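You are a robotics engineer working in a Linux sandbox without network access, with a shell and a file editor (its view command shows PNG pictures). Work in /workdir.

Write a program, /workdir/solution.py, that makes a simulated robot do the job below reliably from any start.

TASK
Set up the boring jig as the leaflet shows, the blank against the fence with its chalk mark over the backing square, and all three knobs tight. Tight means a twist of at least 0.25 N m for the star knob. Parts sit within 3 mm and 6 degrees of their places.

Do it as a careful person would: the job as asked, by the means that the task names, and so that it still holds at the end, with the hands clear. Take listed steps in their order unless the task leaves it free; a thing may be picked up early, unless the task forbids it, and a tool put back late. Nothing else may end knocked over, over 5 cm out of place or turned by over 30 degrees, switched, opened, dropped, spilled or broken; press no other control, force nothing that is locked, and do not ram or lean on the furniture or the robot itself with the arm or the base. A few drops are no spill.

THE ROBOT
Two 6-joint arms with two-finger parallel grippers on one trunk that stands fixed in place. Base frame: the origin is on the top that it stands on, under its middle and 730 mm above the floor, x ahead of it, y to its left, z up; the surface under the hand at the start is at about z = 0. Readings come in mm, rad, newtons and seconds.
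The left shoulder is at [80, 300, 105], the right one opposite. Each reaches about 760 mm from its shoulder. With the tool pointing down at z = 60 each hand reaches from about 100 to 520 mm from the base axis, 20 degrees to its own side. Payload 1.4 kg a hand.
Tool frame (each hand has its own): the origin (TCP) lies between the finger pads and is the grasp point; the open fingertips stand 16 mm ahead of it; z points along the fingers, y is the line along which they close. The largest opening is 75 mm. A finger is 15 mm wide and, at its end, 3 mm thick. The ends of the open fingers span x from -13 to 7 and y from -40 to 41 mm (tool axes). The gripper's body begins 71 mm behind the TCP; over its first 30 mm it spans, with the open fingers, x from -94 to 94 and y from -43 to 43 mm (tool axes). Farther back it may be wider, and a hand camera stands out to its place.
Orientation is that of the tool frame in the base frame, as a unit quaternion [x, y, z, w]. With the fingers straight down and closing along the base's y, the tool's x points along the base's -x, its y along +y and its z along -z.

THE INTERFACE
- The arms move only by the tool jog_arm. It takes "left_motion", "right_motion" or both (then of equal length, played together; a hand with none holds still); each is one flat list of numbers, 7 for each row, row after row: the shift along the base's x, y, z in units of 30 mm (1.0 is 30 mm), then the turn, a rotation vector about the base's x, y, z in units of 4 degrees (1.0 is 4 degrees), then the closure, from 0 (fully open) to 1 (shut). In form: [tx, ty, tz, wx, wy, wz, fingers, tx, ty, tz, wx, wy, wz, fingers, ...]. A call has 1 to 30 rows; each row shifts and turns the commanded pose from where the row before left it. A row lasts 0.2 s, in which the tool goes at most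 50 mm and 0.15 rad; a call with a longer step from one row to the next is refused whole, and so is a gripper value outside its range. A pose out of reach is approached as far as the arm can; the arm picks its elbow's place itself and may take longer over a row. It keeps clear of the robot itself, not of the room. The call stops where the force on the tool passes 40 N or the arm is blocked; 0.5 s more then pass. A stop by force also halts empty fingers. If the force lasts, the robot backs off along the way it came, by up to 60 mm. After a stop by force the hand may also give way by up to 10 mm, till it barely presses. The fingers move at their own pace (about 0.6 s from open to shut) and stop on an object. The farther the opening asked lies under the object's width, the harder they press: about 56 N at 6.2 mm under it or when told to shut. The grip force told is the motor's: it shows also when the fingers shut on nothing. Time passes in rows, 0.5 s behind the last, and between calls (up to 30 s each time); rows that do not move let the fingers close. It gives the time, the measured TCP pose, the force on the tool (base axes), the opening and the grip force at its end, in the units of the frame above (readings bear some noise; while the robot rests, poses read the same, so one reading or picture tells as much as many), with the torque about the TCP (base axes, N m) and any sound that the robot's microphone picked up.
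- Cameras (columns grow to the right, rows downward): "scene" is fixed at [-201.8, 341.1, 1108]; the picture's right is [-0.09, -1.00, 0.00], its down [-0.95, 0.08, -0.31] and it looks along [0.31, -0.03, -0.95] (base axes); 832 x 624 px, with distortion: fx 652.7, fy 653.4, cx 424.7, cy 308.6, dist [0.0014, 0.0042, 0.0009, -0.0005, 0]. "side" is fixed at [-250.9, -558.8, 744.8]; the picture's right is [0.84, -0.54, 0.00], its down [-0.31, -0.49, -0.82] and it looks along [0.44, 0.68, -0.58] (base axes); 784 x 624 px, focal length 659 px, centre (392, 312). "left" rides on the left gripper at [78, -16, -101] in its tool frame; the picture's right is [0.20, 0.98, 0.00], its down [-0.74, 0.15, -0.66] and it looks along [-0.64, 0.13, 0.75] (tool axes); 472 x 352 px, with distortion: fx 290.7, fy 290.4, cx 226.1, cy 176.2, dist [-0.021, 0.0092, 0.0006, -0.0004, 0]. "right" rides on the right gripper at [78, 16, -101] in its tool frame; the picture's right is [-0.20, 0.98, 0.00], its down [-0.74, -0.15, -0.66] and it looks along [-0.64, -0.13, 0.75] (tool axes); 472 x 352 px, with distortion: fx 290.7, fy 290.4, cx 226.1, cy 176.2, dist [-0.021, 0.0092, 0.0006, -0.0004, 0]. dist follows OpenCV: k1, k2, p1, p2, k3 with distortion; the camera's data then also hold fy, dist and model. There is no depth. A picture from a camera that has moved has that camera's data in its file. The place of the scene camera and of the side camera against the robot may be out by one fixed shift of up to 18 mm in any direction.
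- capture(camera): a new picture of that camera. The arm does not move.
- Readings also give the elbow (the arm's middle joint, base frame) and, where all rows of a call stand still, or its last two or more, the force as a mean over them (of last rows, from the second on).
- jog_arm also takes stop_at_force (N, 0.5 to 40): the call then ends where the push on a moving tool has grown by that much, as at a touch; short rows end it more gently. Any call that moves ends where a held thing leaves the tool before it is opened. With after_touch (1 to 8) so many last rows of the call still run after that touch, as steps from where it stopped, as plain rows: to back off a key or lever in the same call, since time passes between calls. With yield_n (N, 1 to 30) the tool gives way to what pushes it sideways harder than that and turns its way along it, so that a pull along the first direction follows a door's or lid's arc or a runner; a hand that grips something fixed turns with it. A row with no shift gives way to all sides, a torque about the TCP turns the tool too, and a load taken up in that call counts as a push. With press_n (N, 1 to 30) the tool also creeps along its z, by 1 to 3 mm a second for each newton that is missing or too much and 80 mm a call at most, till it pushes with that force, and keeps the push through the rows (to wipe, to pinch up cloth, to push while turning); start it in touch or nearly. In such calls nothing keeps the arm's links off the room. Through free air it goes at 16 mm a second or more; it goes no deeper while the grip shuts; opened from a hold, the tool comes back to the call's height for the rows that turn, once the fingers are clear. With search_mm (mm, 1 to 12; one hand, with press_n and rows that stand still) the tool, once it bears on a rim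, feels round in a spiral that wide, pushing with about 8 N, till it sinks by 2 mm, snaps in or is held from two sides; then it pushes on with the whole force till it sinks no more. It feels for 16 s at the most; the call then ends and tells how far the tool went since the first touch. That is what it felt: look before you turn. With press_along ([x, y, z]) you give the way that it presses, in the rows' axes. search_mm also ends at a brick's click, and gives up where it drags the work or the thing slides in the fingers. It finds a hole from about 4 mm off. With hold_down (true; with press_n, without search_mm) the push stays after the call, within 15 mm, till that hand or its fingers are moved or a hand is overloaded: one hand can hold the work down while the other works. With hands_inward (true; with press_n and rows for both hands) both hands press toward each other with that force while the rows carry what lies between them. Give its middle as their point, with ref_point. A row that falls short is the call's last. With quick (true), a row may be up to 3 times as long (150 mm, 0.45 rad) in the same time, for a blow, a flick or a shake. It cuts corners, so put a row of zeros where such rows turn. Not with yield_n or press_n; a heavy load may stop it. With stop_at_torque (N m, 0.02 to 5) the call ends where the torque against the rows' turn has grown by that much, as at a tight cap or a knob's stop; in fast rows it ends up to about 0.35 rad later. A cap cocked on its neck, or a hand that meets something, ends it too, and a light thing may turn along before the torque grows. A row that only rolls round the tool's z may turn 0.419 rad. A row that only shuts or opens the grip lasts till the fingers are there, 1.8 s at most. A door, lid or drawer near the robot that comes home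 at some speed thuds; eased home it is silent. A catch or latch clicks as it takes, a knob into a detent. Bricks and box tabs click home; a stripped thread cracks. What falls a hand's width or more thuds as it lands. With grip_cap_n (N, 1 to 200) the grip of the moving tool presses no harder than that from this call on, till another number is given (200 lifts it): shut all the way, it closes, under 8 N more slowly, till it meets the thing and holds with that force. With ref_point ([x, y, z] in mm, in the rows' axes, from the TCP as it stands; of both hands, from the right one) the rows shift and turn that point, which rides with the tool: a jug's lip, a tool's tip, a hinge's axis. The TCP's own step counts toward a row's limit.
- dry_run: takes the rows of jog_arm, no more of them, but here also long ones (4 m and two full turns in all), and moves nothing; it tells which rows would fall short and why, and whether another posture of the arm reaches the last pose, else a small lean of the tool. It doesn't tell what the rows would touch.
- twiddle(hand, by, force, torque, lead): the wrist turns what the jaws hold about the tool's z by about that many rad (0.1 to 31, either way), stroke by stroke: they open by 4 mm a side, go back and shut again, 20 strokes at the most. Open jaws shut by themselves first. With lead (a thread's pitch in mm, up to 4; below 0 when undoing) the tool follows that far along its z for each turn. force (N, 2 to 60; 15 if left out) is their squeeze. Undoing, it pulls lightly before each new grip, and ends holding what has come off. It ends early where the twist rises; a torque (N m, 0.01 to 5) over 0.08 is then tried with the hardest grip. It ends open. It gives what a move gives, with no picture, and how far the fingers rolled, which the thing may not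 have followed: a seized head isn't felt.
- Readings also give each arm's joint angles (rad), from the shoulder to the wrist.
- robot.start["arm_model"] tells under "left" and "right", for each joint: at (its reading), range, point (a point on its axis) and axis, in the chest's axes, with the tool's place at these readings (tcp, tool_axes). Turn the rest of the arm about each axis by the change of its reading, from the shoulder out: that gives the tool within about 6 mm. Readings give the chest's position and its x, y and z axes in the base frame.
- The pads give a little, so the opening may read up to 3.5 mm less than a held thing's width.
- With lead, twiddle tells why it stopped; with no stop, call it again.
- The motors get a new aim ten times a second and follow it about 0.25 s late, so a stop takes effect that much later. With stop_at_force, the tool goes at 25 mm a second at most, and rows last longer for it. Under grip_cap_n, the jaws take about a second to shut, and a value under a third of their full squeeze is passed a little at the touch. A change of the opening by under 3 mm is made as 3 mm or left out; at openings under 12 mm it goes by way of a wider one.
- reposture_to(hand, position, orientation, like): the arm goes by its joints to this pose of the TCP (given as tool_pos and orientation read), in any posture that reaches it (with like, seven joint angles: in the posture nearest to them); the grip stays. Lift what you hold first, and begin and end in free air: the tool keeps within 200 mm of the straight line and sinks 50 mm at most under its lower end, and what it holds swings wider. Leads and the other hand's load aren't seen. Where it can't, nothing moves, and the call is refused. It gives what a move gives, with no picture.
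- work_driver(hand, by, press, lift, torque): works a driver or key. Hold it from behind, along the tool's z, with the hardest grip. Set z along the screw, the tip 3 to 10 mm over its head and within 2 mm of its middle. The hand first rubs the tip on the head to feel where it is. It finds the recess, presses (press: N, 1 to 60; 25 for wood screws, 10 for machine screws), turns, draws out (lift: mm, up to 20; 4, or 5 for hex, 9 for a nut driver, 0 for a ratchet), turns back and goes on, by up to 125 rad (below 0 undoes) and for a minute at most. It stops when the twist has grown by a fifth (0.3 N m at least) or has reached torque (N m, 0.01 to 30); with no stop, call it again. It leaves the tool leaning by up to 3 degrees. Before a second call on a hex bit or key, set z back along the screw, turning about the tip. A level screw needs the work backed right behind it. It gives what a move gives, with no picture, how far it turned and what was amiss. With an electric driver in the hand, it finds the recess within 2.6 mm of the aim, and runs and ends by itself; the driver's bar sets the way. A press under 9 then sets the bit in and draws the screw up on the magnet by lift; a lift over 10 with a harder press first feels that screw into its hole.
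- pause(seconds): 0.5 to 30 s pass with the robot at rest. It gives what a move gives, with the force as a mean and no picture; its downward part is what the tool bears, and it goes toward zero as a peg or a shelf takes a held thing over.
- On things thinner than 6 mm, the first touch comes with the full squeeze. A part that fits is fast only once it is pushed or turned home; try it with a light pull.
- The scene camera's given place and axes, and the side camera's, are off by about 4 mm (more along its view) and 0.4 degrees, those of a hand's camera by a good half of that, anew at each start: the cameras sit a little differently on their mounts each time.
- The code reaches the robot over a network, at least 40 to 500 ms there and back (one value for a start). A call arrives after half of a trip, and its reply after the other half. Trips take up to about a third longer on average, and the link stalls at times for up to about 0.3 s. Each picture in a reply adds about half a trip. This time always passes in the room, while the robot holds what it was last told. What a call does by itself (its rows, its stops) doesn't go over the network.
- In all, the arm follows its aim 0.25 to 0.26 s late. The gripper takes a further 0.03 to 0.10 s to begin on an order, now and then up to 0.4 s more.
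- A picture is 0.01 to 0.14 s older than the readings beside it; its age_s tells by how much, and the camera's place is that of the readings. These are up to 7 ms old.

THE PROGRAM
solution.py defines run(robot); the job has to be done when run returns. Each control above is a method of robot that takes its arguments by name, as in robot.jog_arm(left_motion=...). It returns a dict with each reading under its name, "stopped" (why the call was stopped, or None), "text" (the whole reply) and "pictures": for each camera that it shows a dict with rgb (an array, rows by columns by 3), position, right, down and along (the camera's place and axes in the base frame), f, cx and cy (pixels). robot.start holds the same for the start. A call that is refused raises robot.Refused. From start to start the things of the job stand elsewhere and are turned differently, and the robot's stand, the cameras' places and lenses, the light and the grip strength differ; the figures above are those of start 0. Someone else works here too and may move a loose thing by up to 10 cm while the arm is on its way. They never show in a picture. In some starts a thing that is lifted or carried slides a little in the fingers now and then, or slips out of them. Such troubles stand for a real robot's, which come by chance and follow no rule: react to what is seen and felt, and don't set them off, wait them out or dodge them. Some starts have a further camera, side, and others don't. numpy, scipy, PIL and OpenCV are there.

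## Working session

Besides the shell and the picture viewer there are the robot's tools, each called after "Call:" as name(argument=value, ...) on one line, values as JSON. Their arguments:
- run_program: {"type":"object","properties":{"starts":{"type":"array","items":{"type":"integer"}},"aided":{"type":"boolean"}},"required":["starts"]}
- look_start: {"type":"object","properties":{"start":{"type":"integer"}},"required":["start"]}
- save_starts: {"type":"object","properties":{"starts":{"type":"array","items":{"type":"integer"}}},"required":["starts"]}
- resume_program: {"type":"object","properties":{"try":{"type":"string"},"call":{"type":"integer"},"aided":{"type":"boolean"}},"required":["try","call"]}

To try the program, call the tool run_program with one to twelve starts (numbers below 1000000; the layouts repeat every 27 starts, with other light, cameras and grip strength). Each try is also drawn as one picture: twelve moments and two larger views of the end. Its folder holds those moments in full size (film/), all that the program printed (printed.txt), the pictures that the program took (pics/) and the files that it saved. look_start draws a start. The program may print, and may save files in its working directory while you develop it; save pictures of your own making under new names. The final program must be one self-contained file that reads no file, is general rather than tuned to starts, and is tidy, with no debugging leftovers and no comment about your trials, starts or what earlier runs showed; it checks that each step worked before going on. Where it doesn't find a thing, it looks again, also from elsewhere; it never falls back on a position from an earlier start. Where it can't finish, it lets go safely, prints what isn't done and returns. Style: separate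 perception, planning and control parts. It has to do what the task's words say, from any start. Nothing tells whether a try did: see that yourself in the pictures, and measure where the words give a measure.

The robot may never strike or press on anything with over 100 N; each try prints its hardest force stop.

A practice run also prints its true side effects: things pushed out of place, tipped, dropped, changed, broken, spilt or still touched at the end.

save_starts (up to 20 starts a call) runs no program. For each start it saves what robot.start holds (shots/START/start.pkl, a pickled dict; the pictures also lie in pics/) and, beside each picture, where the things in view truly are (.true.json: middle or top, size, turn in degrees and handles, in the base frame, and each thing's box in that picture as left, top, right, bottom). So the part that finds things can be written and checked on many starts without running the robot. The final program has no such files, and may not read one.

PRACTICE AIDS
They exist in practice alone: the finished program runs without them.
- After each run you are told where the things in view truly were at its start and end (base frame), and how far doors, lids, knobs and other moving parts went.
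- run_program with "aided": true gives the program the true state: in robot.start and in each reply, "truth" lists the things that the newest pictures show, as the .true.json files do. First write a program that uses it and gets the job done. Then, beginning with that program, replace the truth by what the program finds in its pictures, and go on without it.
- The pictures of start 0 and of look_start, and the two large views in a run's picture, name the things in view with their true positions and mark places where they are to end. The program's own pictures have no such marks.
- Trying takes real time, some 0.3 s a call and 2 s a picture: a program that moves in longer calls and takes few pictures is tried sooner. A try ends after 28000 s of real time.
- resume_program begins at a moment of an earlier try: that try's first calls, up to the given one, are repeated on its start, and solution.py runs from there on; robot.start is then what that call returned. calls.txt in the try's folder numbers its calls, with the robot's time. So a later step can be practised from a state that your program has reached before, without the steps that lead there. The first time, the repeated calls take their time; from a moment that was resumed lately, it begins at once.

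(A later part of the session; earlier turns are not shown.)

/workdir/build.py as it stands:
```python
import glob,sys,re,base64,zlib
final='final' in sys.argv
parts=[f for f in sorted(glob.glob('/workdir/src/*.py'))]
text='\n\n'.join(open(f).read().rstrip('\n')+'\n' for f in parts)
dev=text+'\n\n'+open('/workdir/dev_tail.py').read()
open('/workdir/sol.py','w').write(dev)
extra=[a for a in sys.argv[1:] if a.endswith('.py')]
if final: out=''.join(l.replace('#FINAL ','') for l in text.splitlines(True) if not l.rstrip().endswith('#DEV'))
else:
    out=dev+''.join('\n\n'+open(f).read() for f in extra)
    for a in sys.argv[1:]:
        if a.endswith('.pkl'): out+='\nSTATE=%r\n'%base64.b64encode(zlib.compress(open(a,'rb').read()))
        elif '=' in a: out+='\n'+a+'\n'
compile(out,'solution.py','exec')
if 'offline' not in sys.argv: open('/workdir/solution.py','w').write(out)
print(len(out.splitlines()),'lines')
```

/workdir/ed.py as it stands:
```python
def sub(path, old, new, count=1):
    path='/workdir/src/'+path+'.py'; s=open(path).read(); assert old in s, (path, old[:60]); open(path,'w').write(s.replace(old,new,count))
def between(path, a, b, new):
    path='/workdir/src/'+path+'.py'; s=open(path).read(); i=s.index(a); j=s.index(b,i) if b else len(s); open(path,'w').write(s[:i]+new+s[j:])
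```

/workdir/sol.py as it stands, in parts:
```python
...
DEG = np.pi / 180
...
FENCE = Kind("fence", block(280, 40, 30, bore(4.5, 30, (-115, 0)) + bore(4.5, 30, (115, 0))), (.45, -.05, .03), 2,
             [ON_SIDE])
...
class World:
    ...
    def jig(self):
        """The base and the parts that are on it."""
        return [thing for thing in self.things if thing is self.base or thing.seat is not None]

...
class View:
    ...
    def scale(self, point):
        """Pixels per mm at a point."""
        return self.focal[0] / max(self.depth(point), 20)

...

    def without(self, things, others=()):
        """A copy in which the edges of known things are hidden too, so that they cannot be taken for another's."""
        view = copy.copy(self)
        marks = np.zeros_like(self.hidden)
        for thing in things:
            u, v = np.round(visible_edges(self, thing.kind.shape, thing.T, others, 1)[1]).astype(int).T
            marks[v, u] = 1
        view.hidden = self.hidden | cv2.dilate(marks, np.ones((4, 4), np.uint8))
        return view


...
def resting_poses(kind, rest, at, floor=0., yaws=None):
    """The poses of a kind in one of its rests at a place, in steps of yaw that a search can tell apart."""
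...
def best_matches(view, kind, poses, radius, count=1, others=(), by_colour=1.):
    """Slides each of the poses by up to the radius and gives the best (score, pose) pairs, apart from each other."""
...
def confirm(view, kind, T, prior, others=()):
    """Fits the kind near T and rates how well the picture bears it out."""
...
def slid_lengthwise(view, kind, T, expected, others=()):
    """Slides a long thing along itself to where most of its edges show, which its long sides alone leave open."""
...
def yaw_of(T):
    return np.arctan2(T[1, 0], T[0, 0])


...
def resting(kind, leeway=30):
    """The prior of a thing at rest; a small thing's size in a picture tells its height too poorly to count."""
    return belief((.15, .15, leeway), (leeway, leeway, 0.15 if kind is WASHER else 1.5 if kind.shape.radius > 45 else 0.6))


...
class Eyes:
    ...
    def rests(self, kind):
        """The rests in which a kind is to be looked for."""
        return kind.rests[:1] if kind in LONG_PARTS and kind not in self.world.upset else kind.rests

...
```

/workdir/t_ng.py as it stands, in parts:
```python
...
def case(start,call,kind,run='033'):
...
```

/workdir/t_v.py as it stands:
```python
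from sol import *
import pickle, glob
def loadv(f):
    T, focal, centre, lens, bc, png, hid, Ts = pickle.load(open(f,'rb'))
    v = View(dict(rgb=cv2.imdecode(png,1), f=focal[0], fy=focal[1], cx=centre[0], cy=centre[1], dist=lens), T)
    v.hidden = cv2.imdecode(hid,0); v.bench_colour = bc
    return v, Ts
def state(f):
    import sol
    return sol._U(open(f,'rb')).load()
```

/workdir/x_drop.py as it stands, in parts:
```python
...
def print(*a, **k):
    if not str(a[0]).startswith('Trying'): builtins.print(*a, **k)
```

```bash
cd /workdir; python3 - <<'E'
from ed import *
sub('4_vision','''    def without(self, things, others=()):
        """A copy in which the edges of known things are hidden too, so that they cannot be taken for another's."""''','''    def without(self, things, others=(), width=4):
        """A copy in which the edges of known things are hidden too, so that they cannot be taken for another's."""''')
sub('4_vision','np.ones((4, 4), np.uint8))','np.ones((width, width), np.uint8))')
E
python3 build.py offline; cat > t_up2.py <<'E'
from t_ng import *
for (st_,c,at) in ((2,90,(307,346,58)),(2,92,(307,346,58)),(2,97,(307,346,58)),(2,99,(307,346,58)),(3,97,(310,443,58)),(3,101,(310,443,58))):
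  h,th,v,st=case(st_,c,FENCE); w=h.world
  print(st_,c,at,th.T[:3,3],v.scale(th.T[:3,3]))
  for wd in (14,22):
   vv=v.without(w.jig(),width=wd)
   for bc in (0.15,0):
    for r in (50,):
      for sc,T in best_matches(vv,FENCE,resting_poses(FENCE,FENCE.rests[1],th.T[:3,3],38),r,1,(),bc):
        s=confirm(v,FENCE,T,resting(FENCE)); s2=confirm(v,FENCE,slid_lengthwise(v,FENCE,s.T,th.T),resting(FENCE))
        print('     ',wd,bc,r,np.r_[sc,T[:3,3],yaw_of(T)/DEG],np.r_[s.support,s2.support,s2.T[:3,3]])
E
python3 t_up2.py
```

```text
2894 lines
2 90 (307, 346, 58) [323.21 347.7  103.14] 1.5245979869498225
      14 0.15 50 [  0.39 352.07 400.62  58.   -95.38] [  0.14   0.15 339.39 280.46  57.77]
      14 0 50 [  0.38 352.07 395.81  58.   -95.38] [  0.14   0.14 339.48 280.46  57.77]
      22 0.15 50 [  0.33 356.88 400.62  58.   -95.38] [  0.15   0.15 345.42 276.52  58.04]
      22 0 50 [  0.33 356.88 400.62  58.   -95.38] [  0.15   0.15 345.42 276.52  58.04]
2 92 (307, 346, 58) [323.21 347.7  103.14] 1.514682393282256
      14 0.15 50 [  0.28 303.97 395.81  58.   -86.15] [  0.49   0.68 306.69 347.75  56.58]
      14 0 50 [  0.25 303.97 395.81  58.   -86.15] [  0.49   0.68 306.69 347.75  56.58]
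      22 0.15 50 [  0.22 303.97 395.81  58.   -86.15] [  0.49   0.68 306.69 347.75  56.58]
      22 0 50 [  0.19 299.16 395.81  58.   -86.15] [  0.15   0.55 308.83 269.37  56.8 ]
2 97 (307, 346, 58) [317.93 362.64  53.03] 1.5216223494646965
      14 0.15 50 [  0.48 303.5  391.5   58.    92.31] [  0.58   0.73 306.76 346.89  57.01]
      14 0 50 [  0.45 303.5  391.5   58.    92.31] [  0.58   0.73 306.76 346.89  57.01]
      22 0.15 50 [  0.41 303.5  391.5   58.    92.31] [  0.58   0.73 306.76 346.89  57.01]
      22 0 50 [  0.39 303.5  391.5   58.    92.31] [  0.58   0.73 306.76 346.89  57.01]
2 99 (307, 346, 58) [317.93 362.64  53.03] 1.5143137760699492
      14 0.15 50 [  0.42 351.6  391.5   58.    86.15] [  0.14   0.13 340.17 271.92  58.21]
      14 0 50 [  0.41 351.6  391.5   58.    86.15] [  0.14   0.13 340.17 271.92  58.21]
      22 0.15 50 [  0.32 356.42 396.31  58.    86.15] [  0.14   0.12 351.93 288.22  57.87]
      22 0 50 [  0.33 356.42 396.31  58.    86.15] [  0.14   0.12 351.93 288.22  57.87]
3 97 (310, 443, 58) [344.27 452.92  47.29] 1.791353170004193
      14 0.15 50 [  0.33 353.89 481.79  58.   -89.23] [  0.09   0.1  351.66 606.83  55.78]
      14 0 50 [  0.31 353.89 481.79  58.   -89.23] [  0.09   0.1  351.66 606.83  55.78]
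      22 0.15 50 [  0.3  358.7  505.84  58.   -92.31] [  0.07   0.07 358.99 634.77  56.33]
      22 0 50 [  0.29 358.7  505.84  58.   -92.31] [  0.07   0.07 358.99 634.77  56.33]
3 101 (310, 443, 58) [344.27 452.92  47.29] 1.5286977380840523
      14 0.15 50 [  0.41 339.46 428.87  58.    89.23] [  0.31   0.34 339.18 477.81  58.35]
      14 0 50 [  0.37 339.46 428.87  58.    89.23] [  0.31   0.34 339.18 477.81  58.35]
      22 0.15 50 [  0.34 344.27 419.25  58.    92.31] [  0.11   0.33 339.03 546.93  58.34]
      22 0 50 [  0.33 349.08 404.82  58.   -86.15] [  0.1    0.11 357.62 290.21  58.35]
```

```bash
cd /workdir && ls && wc -l src/*.py solution.py && cmp solution.py final_034.py && diff -r src src_034 | head -300
```

```text
build.py
cal1.pkl
cal1.py
cal2.pkl
cal2.py
cal3.py
cal4.py
col1.py
det_scene_0.pkl
det_scene_20.pkl
dev_tail.py
dim.pkl
e1.py
e2.py
e25.py
e3.py
e4.py
e5.py
e6.py
ed.py
fin1.py
fin2.py
final_034.py
fn.sh
gr1.py
kin.py
lint.py
m.py
mont.py
o1.txt
o2.txt
pics
pl_a.txt
pl_b.txt
runs
s.sh
shots
sol.py
solution.py
src
src_022
src_023
src_024
src_025
src_030
src_031
src_033
src_034
start0
sv_a.txt
sv_b.txt
t1.py
t_aw.py
t_b.py
t_bl.py
t_cal.py
t_cal2.py
t_cal3.py
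t_cal4.py
t_cal5.py
t_cal6.py
t_ck.py
t_col.py
t_col2.py
t_det.py
t_det2.py
t_dim.py
t_dim2.py
t_drop.py
t_dry.py
t_dry2.py
t_e1.py
t_edge.py
t_fine.py
t_g.py
t_h.py
t_h2.py
t_h3.py
t_k1.py
t_leaf.py
t_nb.py
t_ng.py
t_ng2.py
t_o.py
t_p1.py
t_p2.py
t_p3.py
t_p4.py
t_p5.py
t_p6.py
t_p7.py
t_pin.py
t_plan.py
t_q.py
t_rng.py
t_rob.py
t_s.py
t_scene.py
t_sl.py
t_st.py
t_sv.py
t_tb.py
t_tq.py
t_tr.py
t_tri.py
t_trim.py
t_up.py
t_up2.py
t_v.py
t_w.py
t_w2.py
t_w3.py
t_z.py
t_z2.py
top.txt
v
vis.py
x1.py
x2.py
x3.py
x30.py
x31.py
x32.py
x4.py
x5.py
x_drop.py
    15 src/0_head.py
   148 src/1_geometry.py
   108 src/2_robot.py
   214 src/3_things.py
   174 src/4_vision.py
   199 src/5_search.py
   111 src/6_calibration.py
   373 src/7_eyes.py
   579 src/8_planning.py
   221 src/9_arm.py
   484 src/A_skills.py
   183 src/B_job.py
  2755 solution.py
  5564 total
diff -r src/3_things.py src_034/3_things.py
91c91
<     rests: its resting poses on a flat top, upright first, as (rotation, height of its origin).
---
>     rests: its usual resting poses on a flat top, as (rotation, height of its origin).
100c100
<         self.rests = [self.set_down(R) for R in [np.eye(3)] + self.rests]
---
>         self.rests = [(R, -(self.shape.corners @ R[2]).min()) for R in [np.eye(3)] + self.rests]
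105,107d104
<     def set_down(self, R):
<         """A rotation, and the height of the origin at which the thing then touches a flat top."""
<         return R, -(self.shape.corners @ R[2]).min()
109,110d105
< 
< ON_SIDE, ON_END, UPSIDE_DOWN = rot_x(90 * DEG), rot_y(90 * DEG), rot_x(180 * DEG)
114,115c109
< FENCE = Kind("fence", block(280, 40, 30, bore(4.5, 30, (-115, 0)) + bore(4.5, 30, (115, 0))), (.45, -.05, .03), 2,
<              [ON_SIDE])
---
> FENCE = Kind("fence", block(280, 40, 30, bore(4.5, 30, (-115, 0)) + bore(4.5, 30, (115, 0))), (.45, -.05, .03), 2)
117,119c111,114
< KNOB = Kind("star knob", star_knob(), (-.07, .055, -1.12), 6, [rot_x(50 * DEG), ON_SIDE, UPSIDE_DOWN])
< PIN = Kind("stop pin", Shape([(circle(10), -2, 18), (circle(5), -18, -2)]), (-.8, .1, -.4), 0, [ON_SIDE, UPSIDE_DOWN])
< HEEL = Kind("heel block", block(36, 24, 26), (.21, -.07, .25), 2, [ON_SIDE, ON_END])
---
> KNOB = Kind("star knob", star_knob(), (-.07, .055, -1.12), 6, [rot_x(50 * DEG), rot_x(90 * DEG), rot_x(180 * DEG)])
> PIN = Kind("stop pin", Shape([(circle(10), -2, 18), (circle(5), -18, -2)]), (-.8, .1, -.4), 0,
>            [rot_x(90 * DEG), rot_x(180 * DEG)])
> HEEL = Kind("heel block", block(36, 24, 26), (.21, -.07, .25), 2, [rot_x(90 * DEG), rot_y(90 * DEG)])
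121,122c116,117
<              (.27, .11, -.55), 1, [ON_SIDE, UPSIDE_DOWN, ON_END])
< BAR = Kind("clamp bar", block(94, 28, 14, bore(4.5, 14)), (.85, .8, -.68), 2, [ON_SIDE])
---
>              (.27, .11, -.55), 1)
> BAR = Kind("clamp bar", block(94, 28, 14, bore(4.5, 14)), (.85, .8, -.68), 2)
127,128d121
< LONG_PARTS = (FENCE, BLANK, BAR)
< BLOCKS = (*LONG_PARTS, SQUARE, HEEL)
143d135
<     fallen: bool = False
156d147
<         self.upset = set()  # the kinds of which a thing has fallen or gone astray, and may lie in any way
diff -r src/4_vision.py src_034/4_vision.py
76c76
<     def without(self, things, others=(), width=4):
---
>     def without(self, things, others=()):
83c83
<         view.hidden = self.hidden | cv2.dilate(marks, np.ones((width, width), np.uint8))
---
>         view.hidden = self.hidden | cv2.dilate(marks, np.ones((4, 4), np.uint8))
diff -r src/5_search.py src_034/5_search.py
99c99
<         u, v = np.clip(np.round(at - low).astype(int), 0, size - 1).T
---
>         u, v = np.round(at - low).astype(int).T
diff -r src/7_eyes.py src_034/7_eyes.py
22c22
< def detect(view, kind, centre, radius, count, others=(), floor=0., rest=None, yaws=None, prior=None):
---
> def detect(view, kind, centre, radius, count, others=(), floor=0., rest=0, yaws=None, prior=None):
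25c25
<     rest, prior = rest or kind.rests[0], resting(kind) if prior is None else prior
---
>     rest, prior = kind.rests[rest], resting(kind) if prior is None else prior
101c101
<                                         LEAFLET.rests[1], FACING_ROBOT, belief((.05, .05, 30), (30, 30, 1)))]
---
>                                         1, FACING_ROBOT, belief((.05, .05, 30), (30, 30, 1)))]
126,130c126
<     def rests(self, kind):
<         """The rests in which a kind is to be looked for."""
<         return kind.rests[:1] if kind in LONG_PARTS and kind not in self.world.upset else kind.rests
< 
<     def search_on(self, view, kind, floor, at, radius, count, rest, prior=None, sought=None):
---
>     def search_on(self, view, kind, floor, at, radius, count, rest=0, prior=None, sought=None):
156c152
<             for rest, place in itertools.product(self.rests(kind) if thorough else kind.rests[:1], places):
---
>             for rest, place in itertools.product(range(len(kind.rests) if thorough else 1), places):
279,286d274
<     def attitudes(self, kind):
<         """The ways in which a loose thing may lie, as (rest, prior); a block that has fallen may lean on something."""
<         prior = belief((12, 12, 30), (30, 30, 2)) if kind is KNOB else resting(kind)
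<         leans = [kind.set_down(rot_y(slope * DEG)) for slope in (8, 17, 28, 42, 60)]
<         return [(rest, prior) for rest in self.rests(kind)] + [
<             (lean, belief((10, 10, 30), (30, 30, 5))) for lean in leans
<             if kind in BLOCKS and kind in self.world.upset and lean[1] < 55]
< 
288,295c276,278
<         """The best sighting of a loose thing near where it is thought to be, however it lies, or None."""
<         kind, at, fitted = thing.kind, thing.T[:3, 3], self.world.fitted()
< 
<         def rank(seen):
<             upright = kind in BLOCKS and abs(seen.T[2, 2]) > 0.999  # a block looks much the same on its side
<             return -seen.merit - 0.1 * (abs(seen.T[2, 3] - at[2]) < 4) - 0.1 * upright
< 
<         floors, attitudes = self.world.floors(at, radius), self.attitudes(kind)
---
>         """The best sighting of a loose thing near where it is thought to be, in any of its rests, or None."""
>         kind, at = thing.kind, thing.T[:3, 3]
>         floors = self.world.floors(at, radius)
297a281
>         prior = belief((12, 12, 30), (30, 30, 2)) if kind is KNOB else resting(kind)
299,300c283,285
<         found, rivals = [], [confirm(view, kind, T, attitudes[0][1], fitted) for T in alike]
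<         for rest, prior in attitudes:
---
>         fitted = self.world.fitted()
>         found = [confirm(view, kind, T, prior, fitted) for T in alike]
>         for rest in range(len(kind.rests)):
303,308c288,290
<                 rivals += [seen for seen in sightings if set(self.world.known_at(kind, seen.T)) <= {thing}]
<             if rivals and kind in LONG_PARTS:
<                 slid = slid_lengthwise(view, kind, min(rivals, key=rank).T, thing.T, fitted)
<                 rivals = [confirm(view, kind, slid, prior, fitted)]
<             if rivals and kind in self.world.upset: log('    rest', rest[0][2], np.array([(s.merit, s.support, s.contrast, *s.T[:3, 3], *s.T[2, :3]) for s in sorted(rivals, key=rank)[:1]]).ravel())  #DEV
<             found, rivals = sorted(found + rivals, key=rank), []
---
>                 found += [seen for seen in sightings if set(self.world.known_at(kind, seen.T)) <= {thing}]
>             found.sort(key=lambda seen: -seen.merit - 0.1 * (abs(seen.T[2, 3] - at[2]) < 4)
>                        - 0.1 * (kind is HEEL and abs(seen.T[2, 2]) > 0.9))  # it looks much the same on its side
311a294,296
>         if kind in (FENCE, BLANK, BAR):
>             found = [confirm(view, kind, slid_lengthwise(view, kind, found[0].T, thing.T, fitted), prior, fitted)]
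>             log('  slid', found[0].merit, found[0].support, found[0].contrast, found[0].share, (found[0].T - thing.T)[:3, 3])  #DEV
```

```bash
cd /workdir && cat src/3_things.py && cat src/7_eyes.py
```

```text
# ======================================================================================
# Models: the jig and its parts
# ======================================================================================

def line_edges(a, b, spacing=1.5):
    """Samples (point, direction) along a straight edge."""
    a, b = np.asarray(a, float), np.asarray(b, float)
    count = max(1, round(np.linalg.norm(b - a) / spacing))
    along = (np.arange(count)[:, None] + 0.5) / count
    return np.hstack([a + along * (b - a), np.tile(unit(b - a), (count, 1))])


def loop_edges(outline, z):
    points = raised(outline, z)
    return np.vstack([line_edges(a, b) for a, b in zip(points, np.roll(points, -1, 0))])


class Shape:
    """A rigid shape: prisms along z, with marks on them whose edges show in a picture."""

    def __init__(self, prisms, marks=(), solids=None):
        self.prisms = prisms
        self.solids = solids or [Solid.prism(*prism) for prism in prisms]
        rims = [loop_edges(outline, z) for outline, *heights in prisms for z in heights]
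        self.fixed_edges = np.vstack(rims + list(marks))
        self.corners = np.vstack([solid.corners for solid in self.solids] or [self.fixed_edges[:, :3]])
        self.radius = np.linalg.norm(self.corners, axis=1).max()

    def edges(self, eye):
        """Edge samples for an eye given in the shape's frame, with the upright edges of its contour."""
        found = [self.fixed_edges]
        for outline, bottom, top in self.prisms:
            sides, sight = np.roll(outline, -1, 0) - outline, eye[:2] - outline
            facing = sides[:, 1] * sight[:, 0] > sides[:, 0] * sight[:, 1]
            shown = np.ones(4, bool) if len(outline) == 4 else facing != np.roll(facing, 1)
            found += [line_edges((*p, bottom), (*p, top)) for p in outline[shown]]
        return np.vstack(found)


def block(length, width, height, marks=()):
    return Shape([(rectangle(length, width), -height / 2, height / 2)], marks)


def bore(radius, height, at=(0, 0)):
    return [loop_edges(circle(radius, at), z) for z in (-height / 2, height / 2)]


def washer():
    """Its side mirrors the surroundings, so only the edges of its top count."""
    return Shape([], [loop_edges(circle(r), 1.5) for r in (12.1, 4.35)], [Solid.prism(circle(12), -1.5, 1.5)])


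def star_knob():
    angles = np.arange(60) * 6 * DEG
    lobes = np.abs(np.cos(3 * angles)) ** 2.14
    outline = np.c_[np.cos(angles), np.sin(angles)] * (15 + 6 * lobes)[:, None]
    arms = [outline[(np.r_[-3:4, 27:34] + 10 * k) % 60] for k in range(3)]
    hub = (circle(10), -12, 0)
    solids = [Solid.prism(part, 0, 12) for part in arms + [circle(15)]] + [Solid.prism(*hub)]
    return Shape([(outline, 0, 12), hub], bore(4.2, 24) + bore(6.1, 24), solids)


BASE_HEIGHT, BASE_FEET = 38, 2
POCKET, HEEL_POCKET, CLAMP_STUD = (-30, 10), (35, -69), (35, -35)
FENCE_STUDS = ((-115, 53.4), (115, 53.4))
INNER_HOLES, OUTER_HOLES = ((-70.7, 10), (80.7, 10)), ((-105, 10), (115, 10))
STUD_TOPS = {FENCE_STUDS[0]: 40, FENCE_STUDS[1]: 40, CLAMP_STUD: 43}
MARK_OFFSET = -35.9
FINGER_NOTCHES = [Solid.box(xs, ys, (-BASE_HEIGHT, top)) for xs, ys, top in (
    ((-150, 150), (-90, 90), -12), ((-150, -43), (-90, 90), 0), ((-17, 150), (-90, 90), 0),
    ((-43, -17), (-90, -33), 0), ((-43, -17), (53, 90), 0))]


def jig_base(outline=True):
    """The base, or only its studs and recesses; its frame lies on its top, with the fence's side toward +y."""
    a, b, c = 25.6, 13, 43
    half = np.array([(-a, -a), (-b, -a), (-b, -c), (b, -c), (b, -a), (a, -a)])
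    recesses = [np.vstack([half, -half]) + POCKET, rectangle(37.3, 25.4, HEEL_POCKET)]
    recesses += [circle(5.8, hole) for hole in INNER_HOLES + OUTER_HOLES]
    studs = [(circle(4, stud, 16), 0, top) for stud, top in STUD_TOPS.items()]
    slab = [(rectangle(300, 180), BASE_FEET - BASE_HEIGHT, 0)] if outline else []
    return Shape(slab + studs, [loop_edges(r, 0) for r in recesses])


@dataclass(eq=False)
class Kind:
    """A kind of thing.

    colour: warmth, tint and lightness (see log_colour), each less that of the bench top.
    folds: how many turns about z leave it looking the same (0 for a round thing).
    rests: its resting poses on a flat top, upright first, as (rotation, height of its origin).
    """
    name: str
    shape: Shape
    colour: tuple
    folds: int
    rests: list = field(default_factory=list)

    def __post_init__(self):
        self.rests = [self.set_down(R) for R in [np.eye(3)] + self.rests]
        self.width = np.ptp(self.shape.corners[:, :2], axis=0).min()
        self.points = np.vstack([solid.surface(8) for solid in self.shape.solids if self.shape.radius < 145]
                                or [self.shape.corners])

    def set_down(self, R):
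        """A rotation, and the height of the origin at which the thing then touches a flat top."""
        return R, -(self.shape.corners @ R[2]).min()


ON_SIDE, ON_END, UPSIDE_DOWN = rot_x(90 * DEG), rot_y(90 * DEG), rot_x(180 * DEG)
BASE = Kind("base", jig_base(), (.29, -.09, .12), 1)
BASE_DETAILS = jig_base(outline=False)
SQUARE = Kind("backing square", block(50, 50, 12), (.46, -.06, -.17), 4)
FENCE = Kind("fence", block(280, 40, 30, bore(4.5, 30, (-115, 0)) + bore(4.5, 30, (115, 0))), (.45, -.05, .03), 2,
             [ON_SIDE])
WASHER = Kind("washer", washer(), (-.11, .045, -.1), 0)
KNOB = Kind("star knob", star_knob(), (-.07, .055, -1.12), 6, [rot_x(50 * DEG), ON_SIDE, UPSIDE_DOWN])
PIN = Kind("stop pin", Shape([(circle(10), -2, 18), (circle(5), -18, -2)]), (-.8, .1, -.4), 0, [ON_SIDE, UPSIDE_DOWN])
HEEL = Kind("heel block", block(36, 24, 26), (.21, -.07, .25), 2, [ON_SIDE, ON_END])
BLANK = Kind("blank", block(130, 46, 22, [loop_edges(circle(r, (MARK_OFFSET, 0), 36), 11) for r in (17.9, 20.1)]),
             (.27, .11, -.55), 1, [ON_SIDE, UPSIDE_DOWN, ON_END])
BAR = Kind("clamp bar", block(94, 28, 14, bore(4.5, 14)), (.85, .8, -.68), 2, [ON_SIDE])
BOARD = Kind("knob board", block(160, 124, 15), (.23, .01, -.65), 2)
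HOLDER = Kind("pin holder", block(90, 40, 20), (.24, .02, -.5), 2)
LEAFLET = Kind("leaflet", block(420, 300, 2, [loop_edges(rectangle(114, 68, (126, -105)), 1)]), (-.05, .01, .35), 1,
               [rot_x(60 * DEG)])
LONG_PARTS = (FENCE, BLANK, BAR)
BLOCKS = (*LONG_PARTS, SQUARE, HEEL)
LEAFLET_FOOT, BOARD_TOP, COLLAR_TOP = 7, 15, 23
# About the base's middle: the walls behind and to the left, and the next workplace with its own leaflet.
SURROUNDS = [Solid.box((470, 770), (-1500, 1500), (0, 1500)), Solid.box((-1000, 1500), (535, 835), (0, 1500)),
             Solid.box((-50, 470), (-1500, -464), (0, 42)), Solid.box((235, 470), (-1500, -585), (0, 280))]


@dataclass(eq=False)
class Thing:
    """A thing in the room. Once it is fitted to the jig, seat is its pose in the base's frame."""
    kind: Kind
    T: np.ndarray
    merit: float = 1.
    seat: np.ndarray = None
    attempts: int = 0
    fallen: bool = False

    def solids(self):
        return [solid.moved(self.T) for solid in self.kind.shape.solids]


class World:
    """What is known of the bench."""

    def __init__(self):
        self.base = None
        self.things = []
        self.walls = []
        self.upset = set()  # the kinds of which a thing has fallen or gone astray, and may lie in any way

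    def set_base(self, T):
        if self.base is None:
            self.base = Thing(BASE, T)
            self.things.append(self.base)
            self.walls = [solid.moved(pose(at=(*T[:2, 3], 0))) for solid in SURROUNDS]
        self.base.T = T
        for thing in self.things:
            if thing.seat is not None:
                thing.T = T @ thing.seat

    def loose(self, kind):
        return [thing for thing in self.things if thing.kind is kind and thing.seat is None]

    def known_at(self, kind, T):
        """The things of a kind that are thought to take up a place."""
        return [thing for thing in self.things if thing.kind is kind and distance(thing.T, T) < max(0.9 * kind.width, 30)]

    def forget(self, thing):
        if thing in self.things:
            self.things.remove(thing)

    def forget_within(self, thing):
        """Forgets the smaller loose things that were thought to be where this one is."""
        if thing in self.things and thing.kind is not HOLDER and thing.merit > 0.8:
            self.things = [other for other in self.things if other.seat is not None
                           or other.kind.shape.radius >= thing.kind.shape.radius
                           or thing.solids()[0].gap(other.T[:3, 3]) > -2]

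    def solids(self, *left_out):
        return [solid for thing in self.things if thing not in left_out for solid in thing.solids()]

    def jig(self):
        """The base and the parts that are on it."""
        return [thing for thing in self.things if thing is self.base or thing.seat is not None]

    def fitted(self):
        """The solids of the parts that are on the jig."""
        return [solid for thing in self.things if thing.seat is not None for solid in thing.solids()]

    def bare_places(self):
        """Places all over the bench about the base at which a small thing would have room."""
        grid = np.stack(np.meshgrid(np.arange(-290, 300, 25.), np.arange(-440, 450, 25.), [0.]), -1).reshape(-1, 3)
        grid[:, :2] += self.base.T[:2, 3]
        for solid in self.solids() + STAND:
            grid = grid[~solid.hides(self.base.T[:3, 3] + UP * 1e4, grid, skin=-12)]
        return grid[grid[:, 0] > -20]

    def floors(self, point, reach=0):
        """The heights of the flat tops at or near a point, from the highest down to the bench."""
        tops = []
        for thing in self.things:
            if thing.kind in (BASE, BOARD) or (thing.kind in (FENCE, BLANK) and thing.seat is not None):
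                slab = thing.solids()[0]
                if slab.gap(np.r_[point[:2], (slab.low + slab.high)[2] / 2]) < reach:
                    tops.append(BOARD_TOP if thing.kind is BOARD else BASE_HEIGHT + 2 * (
                        0 if thing is self.base else thing.kind.rests[0][1]))
        return sorted(tops, reverse=True) + [0]
# ======================================================================================
# Perception: keeping the world up to date
# ======================================================================================

STOCK = {BOARD: 1, FENCE: 1, BLANK: 1, HOLDER: 1, BAR: 1, SQUARE: 1, HEEL: 1, KNOB: 3, PIN: 2, WASHER: 2}
FACING_ROBOT = (-110 * DEG, -70 * DEG)


def yaw_of(T):
    return np.arctan2(T[1, 0], T[0, 0])


def levelled(T, z):
    return pose(rot_z(yaw_of(T)), (*T[:2, 3], z))


def resting(kind, leeway=30):
    """The prior of a thing at rest; a small thing's size in a picture tells its height too poorly to count."""
    return belief((.15, .15, leeway), (leeway, leeway, 0.15 if kind is WASHER else 1.5 if kind.shape.radius > 45 else 0.6))


def detect(view, kind, centre, radius, count, others=(), floor=0., rest=None, yaws=None, prior=None):
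    """Sightings of a kind in one of its rests within a radius of a place, the best first."""
    found = []
    rest, prior = rest or kind.rests[0], resting(kind) if prior is None else prior
    for score, T in best_matches(view, kind, resting_poses(kind, rest, centre, floor, yaws), radius, count, others):
        if score > 0.25:
            near = (yaw_of(T) - 0.12, yaw_of(T) + 0.12) if kind.shape.radius > 40 and kind is not BLANK else yaws
            poses = resting_poses(kind, rest, T[:3, 3], floor, near)
            starts = [best_matches(view, kind, poses, 4 * search_cell(kind) + 6, 1, others, by_colour)[0][1]
                      for by_colour in (1., 0.15)]  # a shadow can pass for a part of the thing by its colour
            starts = starts if np.abs(starts[0] - starts[1]).max() > 1e-6 else starts[:1]
            found.append(max((confirm(view, kind, T, prior, others) for T in starts), key=lambda seen: seen.merit))
    return sorted(found, key=lambda sighting: -sighting.merit)


class Eyes:
    """Takes pictures and keeps the world in step with them."""

    def __init__(self, robot, arms, world):
        self.robot, self.arms, self.world = robot, arms, world
        self.fixed_cameras = [name for name in ("scene", "side") if name in robot.start["pictures"]]
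        self.corrections = {}
        self.bench_colours = {}
        self.glimpses = []  # sightings that were too weak to count

    def picture(self, camera):
        return self.robot.capture(camera=camera)["pictures"][camera]

    def balance(self, camera, view):
        big = [solid for thing in self.world.things if thing.kind.shape.radius > 45 for solid in thing.solids()[:1]]
        colour = bench_colour(view, big + self.world.walls)
        if colour is not None:
            self.bench_colours[camera] = colour
        view.bench_colour = self.bench_colours.get(camera, log_colour(view.tone).mean((0, 1)))

    def hide_arm(self, view, arm):
        frames, margin = arm.model.frames(arm.joints), 4 if arm.model.calibrated else 12
        view.hide_balls(arm_balls(frames, arm.sign), margin)
        view.hide_solids([solid.moved(frames[6]) for solid in finger_solids(arm.opening) + [PALM]], margin + 4)

    def fixed_view(self, camera, picture=None):
        picture = picture or self.picture(camera)
        view = View(picture, self.corrections.get(camera, np.eye(4)) @ camera_pose(picture))
        for arm in self.arms:
            self.hide_arm(view, arm)
        view.hide_solids(STAND, 8)
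        self.balance(camera, view)
        return view

    def shot(self, arm):
        picture = self.picture(arm.side)
        return Shot(picture, arm.joints, arm.opening, inverse(arm.read_pose) @ camera_pose(picture))

    def hand_view(self, arm, shot=None):
        shot = shot or self.shot(arm)
        tool = arm.model.tool(shot.joints)
        view = View(shot.picture, tool @ arm.model.mount)
        view.hide_solids([solid.moved(tool) for solid in finger_solids(shot.opening) + [PALM]], 0.7)
        view.hide_solids(STAND, 0)
        self.balance(arm.side, view)
        return view

    def register(self, camera, view, seen):
        """Corrects a fixed camera's pose so that the base seen in it falls on the known base."""
        correction = self.world.base.T @ inverse(seen)
        self.corrections[camera] = correction @ self.corrections.get(camera, np.eye(4))
        view.T = correction @ view.T

    def base_in(self, view, near=None, radius=45):
        """The base as a fixed camera sees it, or None."""
        centre, radius = ((280, 150), (180, 600)) if near is None else (near[:3, 3], radius)
        found = detect(view, BASE, centre, radius, 5 if np.max(radius) > 50 else 1, self.world.fitted(), BASE_FEET,
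                       yaws=FACING_ROBOT, prior=belief((.05, .05, 30), (30, 30, 10)))
        return found[0].T if found and found[0].merit > 0.6 and found[0].support > 0.45 else None

    def find_leaflet(self, views):
        base, others = self.world.base.T, self.world.base.solids()[:1]
< truncated lines 313-361 >
...re = world.base.T[:3, 3] + (0, 30, 0) if centre is None else centre
        for kind in kinds:
            boards = [board.T[:3, 3] for board in world.loose(BOARD)]
            places = [(0., centre, radius)] if thorough or kind is not WASHER else []
            places += [(COLLAR_TOP, at, 85) for at in boards if kind is WASHER]
            places += [(BOARD_TOP, at, 85) for at in boards if kind is KNOB or (thorough and kind.shape.radius < 70)]
            places += [(BASE_HEIGHT, world.base.T[:3, 3], (90, 150))] if thorough and kind not in (BOARD, HOLDER) else []
            places += [(world.floors(top.T[:3, 3])[0], top.T[:3, 3], (25, 140)) for top in world.jig()
                       if thorough and top.kind is FENCE and kind.shape.radius < 30]
            for rest, place in itertools.product(self.rests(kind) if thorough else kind.rests[:1], places):
                for sighting in self.search_on(view, kind, *place, STOCK[kind] + 2, rest):
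                    if sighting.merit > (0.6 if thorough and sighting.support < 0.54 else 0.45):
                        self.note(kind, sighting)
                    elif thorough and sighting.merit > 0.25:
                        self.glimpses.append(sighting)

    def hints(self, count=4):
        """The places of the best glimpses that no known thing accounts for."""
        places = [thing.T[:3, 3] for thing in self.world.things if thing.kind.shape.radius < 45]
        known = len(places)
        for glimpse in sorted(self.glimpses, key=lambda glimpse: -glimpse.merit):
            if all(np.linalg.norm(glimpse.T[:3, 3] - place) > 25 for place in places):
                places.append(glimpse.T[:3, 3])
        return places[known:known + count]

    def unseen(self, view, places):
        """Of some places on the bench, those at which a small thing would not show whole in a view."""
        probes = (places[:, None] + np.array([(0, 0, 36), *raised(circle(15, sides=4), 1)])).reshape(-1, 3)
        shown = view.shows(view.pixels(probes)) & (view.depth(probes) > 50)
        for thing in self.world.things:
            if thing.kind.shape.radius > 60:
                shown &= ~thing.solids()[0].hides(view.eye, probes)
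        return places[~shown.reshape(-1, 5).all(1)]

    def blockers(self, thing):
        """The solids that may hide a thing's edges; the base hides what is sunk into it."""
        solids = [solid for other in self.world.things if other is not thing and other.kind is not BASE
                  and (other.kind is not WASHER or thing.kind is not FENCE) for solid in other.solids()]
        if thing.seat is not None and thing.kind in (SQUARE, PIN, HEEL):
            solids.append(self.world.base.solids()[0].moved(pose(at=-UP * 0.5)))
        return solids

    def jig_support(self, view, fit, hidden_by):
        """How well a picture bears out a fit of the base; small details count as much as its long edges."""
        world, move = self.world, fit.T @ inverse(self.world.base.T)
        parts = [(fit, 80)]
        for thing in world.jig():
            others = [solid.moved(move) for solid in self.blockers(thing)] + hidden_by
            shape, play = (BASE_DETAILS, 0.1) if thing is world.base else (thing.kind.shape, 0.3)
            if thing.kind not in (KNOB, WASHER):
                parts.append((fit_shape([view], shape, move @ thing.T, belief((.02,) * 3, (play,) * 3), others, (2, 2)),
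                              120 if thing is world.base else 30))
        weights = [min(part.count, most) for part, most in parts]
        return np.dot([part.support for part, _ in parts], weights) / max(sum(weights), 120)

    def track_base(self, view, hidden_by=()):
        """Fits the base in a hand camera's picture; it stays where it was unless a place nearby is clearly better."""
        world, hidden_by = self.world, list(hidden_by)
        level = levelled(world.base.T, BASE_HEIGHT)

        def fitted_from(start):
            others = [solid.moved(start @ inverse(level)) for solid in world.fitted()]
            others += world.solids(*world.jig()) + hidden_by
            fit = fit_shape([view], BASE.shape, start, belief((.4, .4, 2), (4, 4, 1.2)), others, (7, 5, 3, 2, 2),
                            levelled(start, BASE_HEIGHT))
            return self.jig_support(view, fit, hidden_by), fit

        support, fit = fitted_from(level)
        log('  base', support, fit.support, fit.count, np.r_[(fit.T - world.base.T)[:3, 3], np.degrees(turn_of(fit.T[:3, :3] @ rot_z(np.pi / 2)))])  #DEV
        for spread in (6, 13, 3):
            if spread == 3 or support < 0.55:
                starts = [shifted(levelled(fit.T, BASE_HEIGHT), (*shift, 0)) for shift in circle(spread, sides=8)]
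                other = max(map(fitted_from, starts), key=lambda option: option[0])
                if other[0] > support + 0.05:
                    support, fit = other
                    log('  or base', support, fit.support, fit.count, np.r_[(fit.T - world.base.T)[:3, 3], np.degrees(turn_of(fit.T[:3, :3] @ rot_z(np.pi / 2)))])  #DEV
        self.last = support  #DEV
        found = support > (0.33 if distance(fit.T, world.base.T) < 2.5 else 0.46)
        if found:
            world.set_base(fit.T)
        return found

    def first_base_fit(self, view, rough):
        """Fits the base in the picture of a hand whose pose is still in doubt."""
        base, others = self.world.base.T, self.world.fitted()
        prior = belief((4, 4, 10), (40, 40, 20))
        doubts = [(0, 0, 0)]
        if rough:
            doubts = itertools.product((0, -4 * DEG, 4 * DEG), (0, -4 * DEG, 4 * DEG), (0, -14, 14))
        fits, camera = [], view.T
        for roll, pitch, height in doubts:
            view.T = nudged(camera, np.array([roll, pitch, 0, 0, 0, height]))
            poses = resting_poses(BASE, BASE.rests[0], base[:3, 3], BASE_FEET, (yaw_of(base) - 0.1, yaw_of(base) + 0.1))
            T = best_matches(view, BASE, poses, 60 if rough else 24)[0][1]
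            moved = [solid.moved(T @ inverse(base)) for solid in others]
            fit = fit_shape([view], BASE.shape, T, prior, moved, (12, 9, 6, 4, 3, 2, 2))
            fits.append((view.T, fit))
            if fit.support > 0.62 and fit.count > 200:
                break
        else:
            view.T = camera
            fits.append((camera, fit_shape([view], BASE.shape, base, prior, others, (9, 6, 4, 3, 2, 2))))
        return max(fits, key=lambda pair: pair[1].support * min(1, pair[1].count / 200))

    def calibrate(self, arm, shots):
        """Fits an arm's model to its pictures of the base; tells whether enough of them showed it."""
        world = self.world
        first = not any(other.model.calibrated for other in self.arms)
        start = levelled(world.base.T, BASE_HEIGHT)
        freedom = np.array([15, 15, 0.5 * DEG]) if first else np.array([0.5, 0.5, 0.1 * DEG])
        arm.model.mount = camera_mount(shots)
        sightings = {}
        for i in list(range(len(shots))) * 2:
            if i not in sightings:
                used, fit = self.first_base_fit(self.hand_view(arm, shots[i]), rough=len(sightings) < 3)
                log('  calibration view', i, fit.support, fit.count, show(fit.T))  #DEV
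                if fit.support > 0.5 and fit.count > 100:
                    sightings[i] = (shots[i].joints, used, fit)
                    base, misses = arm.model.calibrate(list(sightings.values()), start, freedom)
                    if len(sightings) > 2 and misses.max() > 6:
                        del sightings[list(sightings)[misses.argmax()]]
                        base, _ = arm.model.calibrate(list(sightings.values()), start, freedom)
                    world.set_base(base)
        keep('calibration_' + arm.side, [(q, used, fit.T, fit.information) for q, used, fit in sightings.values()], arm.model.mount, world.base.T)  #DEV
        correction = world.base.T @ inverse(start)
        for thing in world.things:
            if thing is not world.base and thing.seat is None:
                thing.T = correction @ thing.T
        self.corrections = {camera: correction @ T for camera, T in self.corrections.items()}
        arm.model.calibrated = len(sightings) >= 4
        return arm.model.calibrated

    def attitudes(self, kind):
        """The ways in which a loose thing may lie, as (rest, prior); a block that has fallen may lean on something."""
        prior = belief((12, 12, 30), (30, 30, 2)) if kind is KNOB else resting(kind)
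        leans = [kind.set_down(rot_y(slope * DEG)) for slope in (8, 17, 28, 42, 60)]
        return [(rest, prior) for rest in self.rests(kind)] + [
            (lean, belief((10, 10, 30), (30, 30, 5))) for lean in leans
            if kind in BLOCKS and kind in self.world.upset and lean[1] < 55]

    def examine(self, view, thing, radius):
        """The best sighting of a loose thing near where it is thought to be, however it lies, or None."""
        kind, at, fitted = thing.kind, thing.T[:3, 3], self.world.fitted()

        def rank(seen):
            upright = kind in BLOCKS and abs(seen.T[2, 2]) > 0.999  # a block looks much the same on its side
            return -seen.merit - 0.1 * (abs(seen.T[2, 3] - at[2]) < 4) - 0.1 * upright

        floors, attitudes = self.world.floors(at, radius), self.attitudes(kind)
        if kind is WASHER and BOARD_TOP in floors:
            floors = [COLLAR_TOP] + floors
        alike = [thing.T, thing.T @ pose(rot_z(np.pi))] if kind is BLANK else [thing.T]
        found, rivals = [], [confirm(view, kind, T, attitudes[0][1], fitted) for T in alike]
        for rest, prior in attitudes:
            for floor in floors:
                sightings = self.search_on(view, kind, floor, at, radius, 1 + (radius > 40), rest, prior, thing)
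                rivals += [seen for seen in sightings if set(self.world.known_at(kind, seen.T)) <= {thing}]
            if rivals and kind in LONG_PARTS:
                slid = slid_lengthwise(view, kind, min(rivals, key=rank).T, thing.T, fitted)
                rivals = [confirm(view, kind, slid, prior, fitted)]
            if rivals and kind in self.world.upset: log('    rest', rest[0][2], np.array([(s.merit, s.support, s.contrast, *s.T[:3, 3], *s.T[2, :3]) for s in sorted(rivals, key=rank)[:1]]).ravel())  #DEV
            found, rivals = sorted(found + rivals, key=rank), []
            if found[0].merit > 0.85 and found[0].support > 0.6:
                break
        log('  examine', kind.name, np.array([(s.merit, s.support, s.contrast) for s in found[:2]]).ravel(), np.r_[difference(nearest_alike(kind, found[0].T, thing.T), thing.T)[3:], np.degrees(difference(nearest_alike(kind, found[0].T, thing.T), thing.T)[:3])] if found else '')  #DEV
        for seen in found:
            if seen.merit > 0.4 and seen.support > (0.3 if seen.contrast > 0.5 else 0.42):
                return seen
            if distance(seen.T, thing.T) < 8 and seen.support > 0.47 and seen.contrast > 0.1:  # as wood on wood is
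                return seen
        return None

    def study(self, view, thing):
        """Updates a loose thing and its neighbours from a close view; tells whether the thing showed."""
        sighting = self.examine(view, thing, 18) or self.examine(view, thing, 110)
        snap(view, 'study', [(thing.kind.shape, sighting.T if sighting else thing.T)])  #DEV
        if sighting is None:
            return False
        thing.T = tidied(thing.kind, sighting.T)
        for other in self.world.things:
            if (other is not thing and other.seat is None and other.kind in STOCK
                    and min(solid.gap(apply(thing.T, thing.kind.points)).min() for solid in other.solids()) < 45):
                sighting = self.examine(view, other, 14)
                if sighting and sighting.support > 0.56:
                    stayed = in_place(nearest_alike(other.kind, sighting.T, other.T), other.T, 15, 15)
                    other.T = tidied(other.kind, sighting.T) if sighting.share > (0.3 if stayed else 0.75) else other.T
        return True

    def in_hand(self, view, arm):
        """Fits the held thing: close to where it was in the fingers, unless the picture shows that it has slid."""
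        tool, shape = arm.tool, arm.load.kind.shape
        expected, axes = tool @ arm.held, tool[:3, :3]
        view = view.without(self.world.jig(), [solid.moved(expected) for solid in shape.solids])
        fit = fit_shape([view], shape, expected, belief((.3, .5, .3), (.5, .3, .4), axes), reaches=(4, 3, 2, 2))
        log('  in hand', fit.support, fit.count, axes.T @ difference(fit.T, expected)[3:], np.degrees(axes.T @ difference(fit.T, expected)[:3]))  #DEV
        if fit.support > 0.58 and distance(fit.T, expected) < 1:
            return fit

        def worth(option):
            return option.support * min(1, option.count / max(fit.count, 1))

        def unlikeliness(option):
            return 0.3 * np.linalg.norm(difference(option.T, expected)[:3]) + 0.004 * distance(option.T, expected)

        outs = [out for out in (0, -3, 3, 7, 11, 15, 19) if arm.load_points[:, 2].min() + out < 17]
        starts = [tool @ nudged(arm.held, np.array([0, tilt * DEG, 0, aside, 0, out]))
                  for aside, out, tilt in itertools.product((0, -4, 4, -9, 9), outs, (0, -7, 7, -16, 16))
                  if abs(aside) < 0.4 * shape.radius]
        slid = max((fit_shape([view], shape, start, belief((.4, 5, .4), (2, .3, 2), axes), reaches=(6, 4, 2.5, 2, 2))
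                    for start in starts), key=lambda option: worth(option) - unlikeliness(option), default=fit)
        log('  or slid', slid.support, slid.count, axes.T @ difference(slid.T, expected)[3:], np.degrees(axes.T @ difference(slid.T, expected)[:3]))  #DEV
        return slid if worth(slid) - unlikeliness(slid) > fit.support + 0.12 else fit

    def seen_at(self, view, part):
        """A fit of a part at or near its seat, with no support if it is not there; None if the view cannot tell."""
        kind, others = part.kind, self.blockers(part)
        seated = fit_shape([view], kind.shape, part.T, belief((.3, .3, 2), (1, 1, .4)), others)
        if seated.count < 30:
            return None
        starts = [shifted(part.T, shift) for shift in ((0, 0, 0), (0, 0, 6), *raised(circle(5, sides=6), 2))]
        free = max((fit_shape([view], kind.shape, T, belief((4, 4, 10), (5, 5, 3)), others) for T in starts),
                   key=lambda fit: fit.support * min(1, fit.count / seated.count))
        free.T = nearest_alike(kind, free.T, part.T)
        log('  seen', kind.name, seated.support, seated.count, difference(seated.T, part.T)[3:], 'free', free.support, difference(free.T, part.T)[3:], np.degrees(difference(free.T, part.T)[:3]))  #DEV
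        if free.support > max(seated.support + 0.22, 0.55) and free.T[2, 3] > part.T[2, 3] - 2:
            return free
        return Fit(nearest_alike(kind, seated.T, part.T), seated.support if seated.support > 0.3 else 0.)
```

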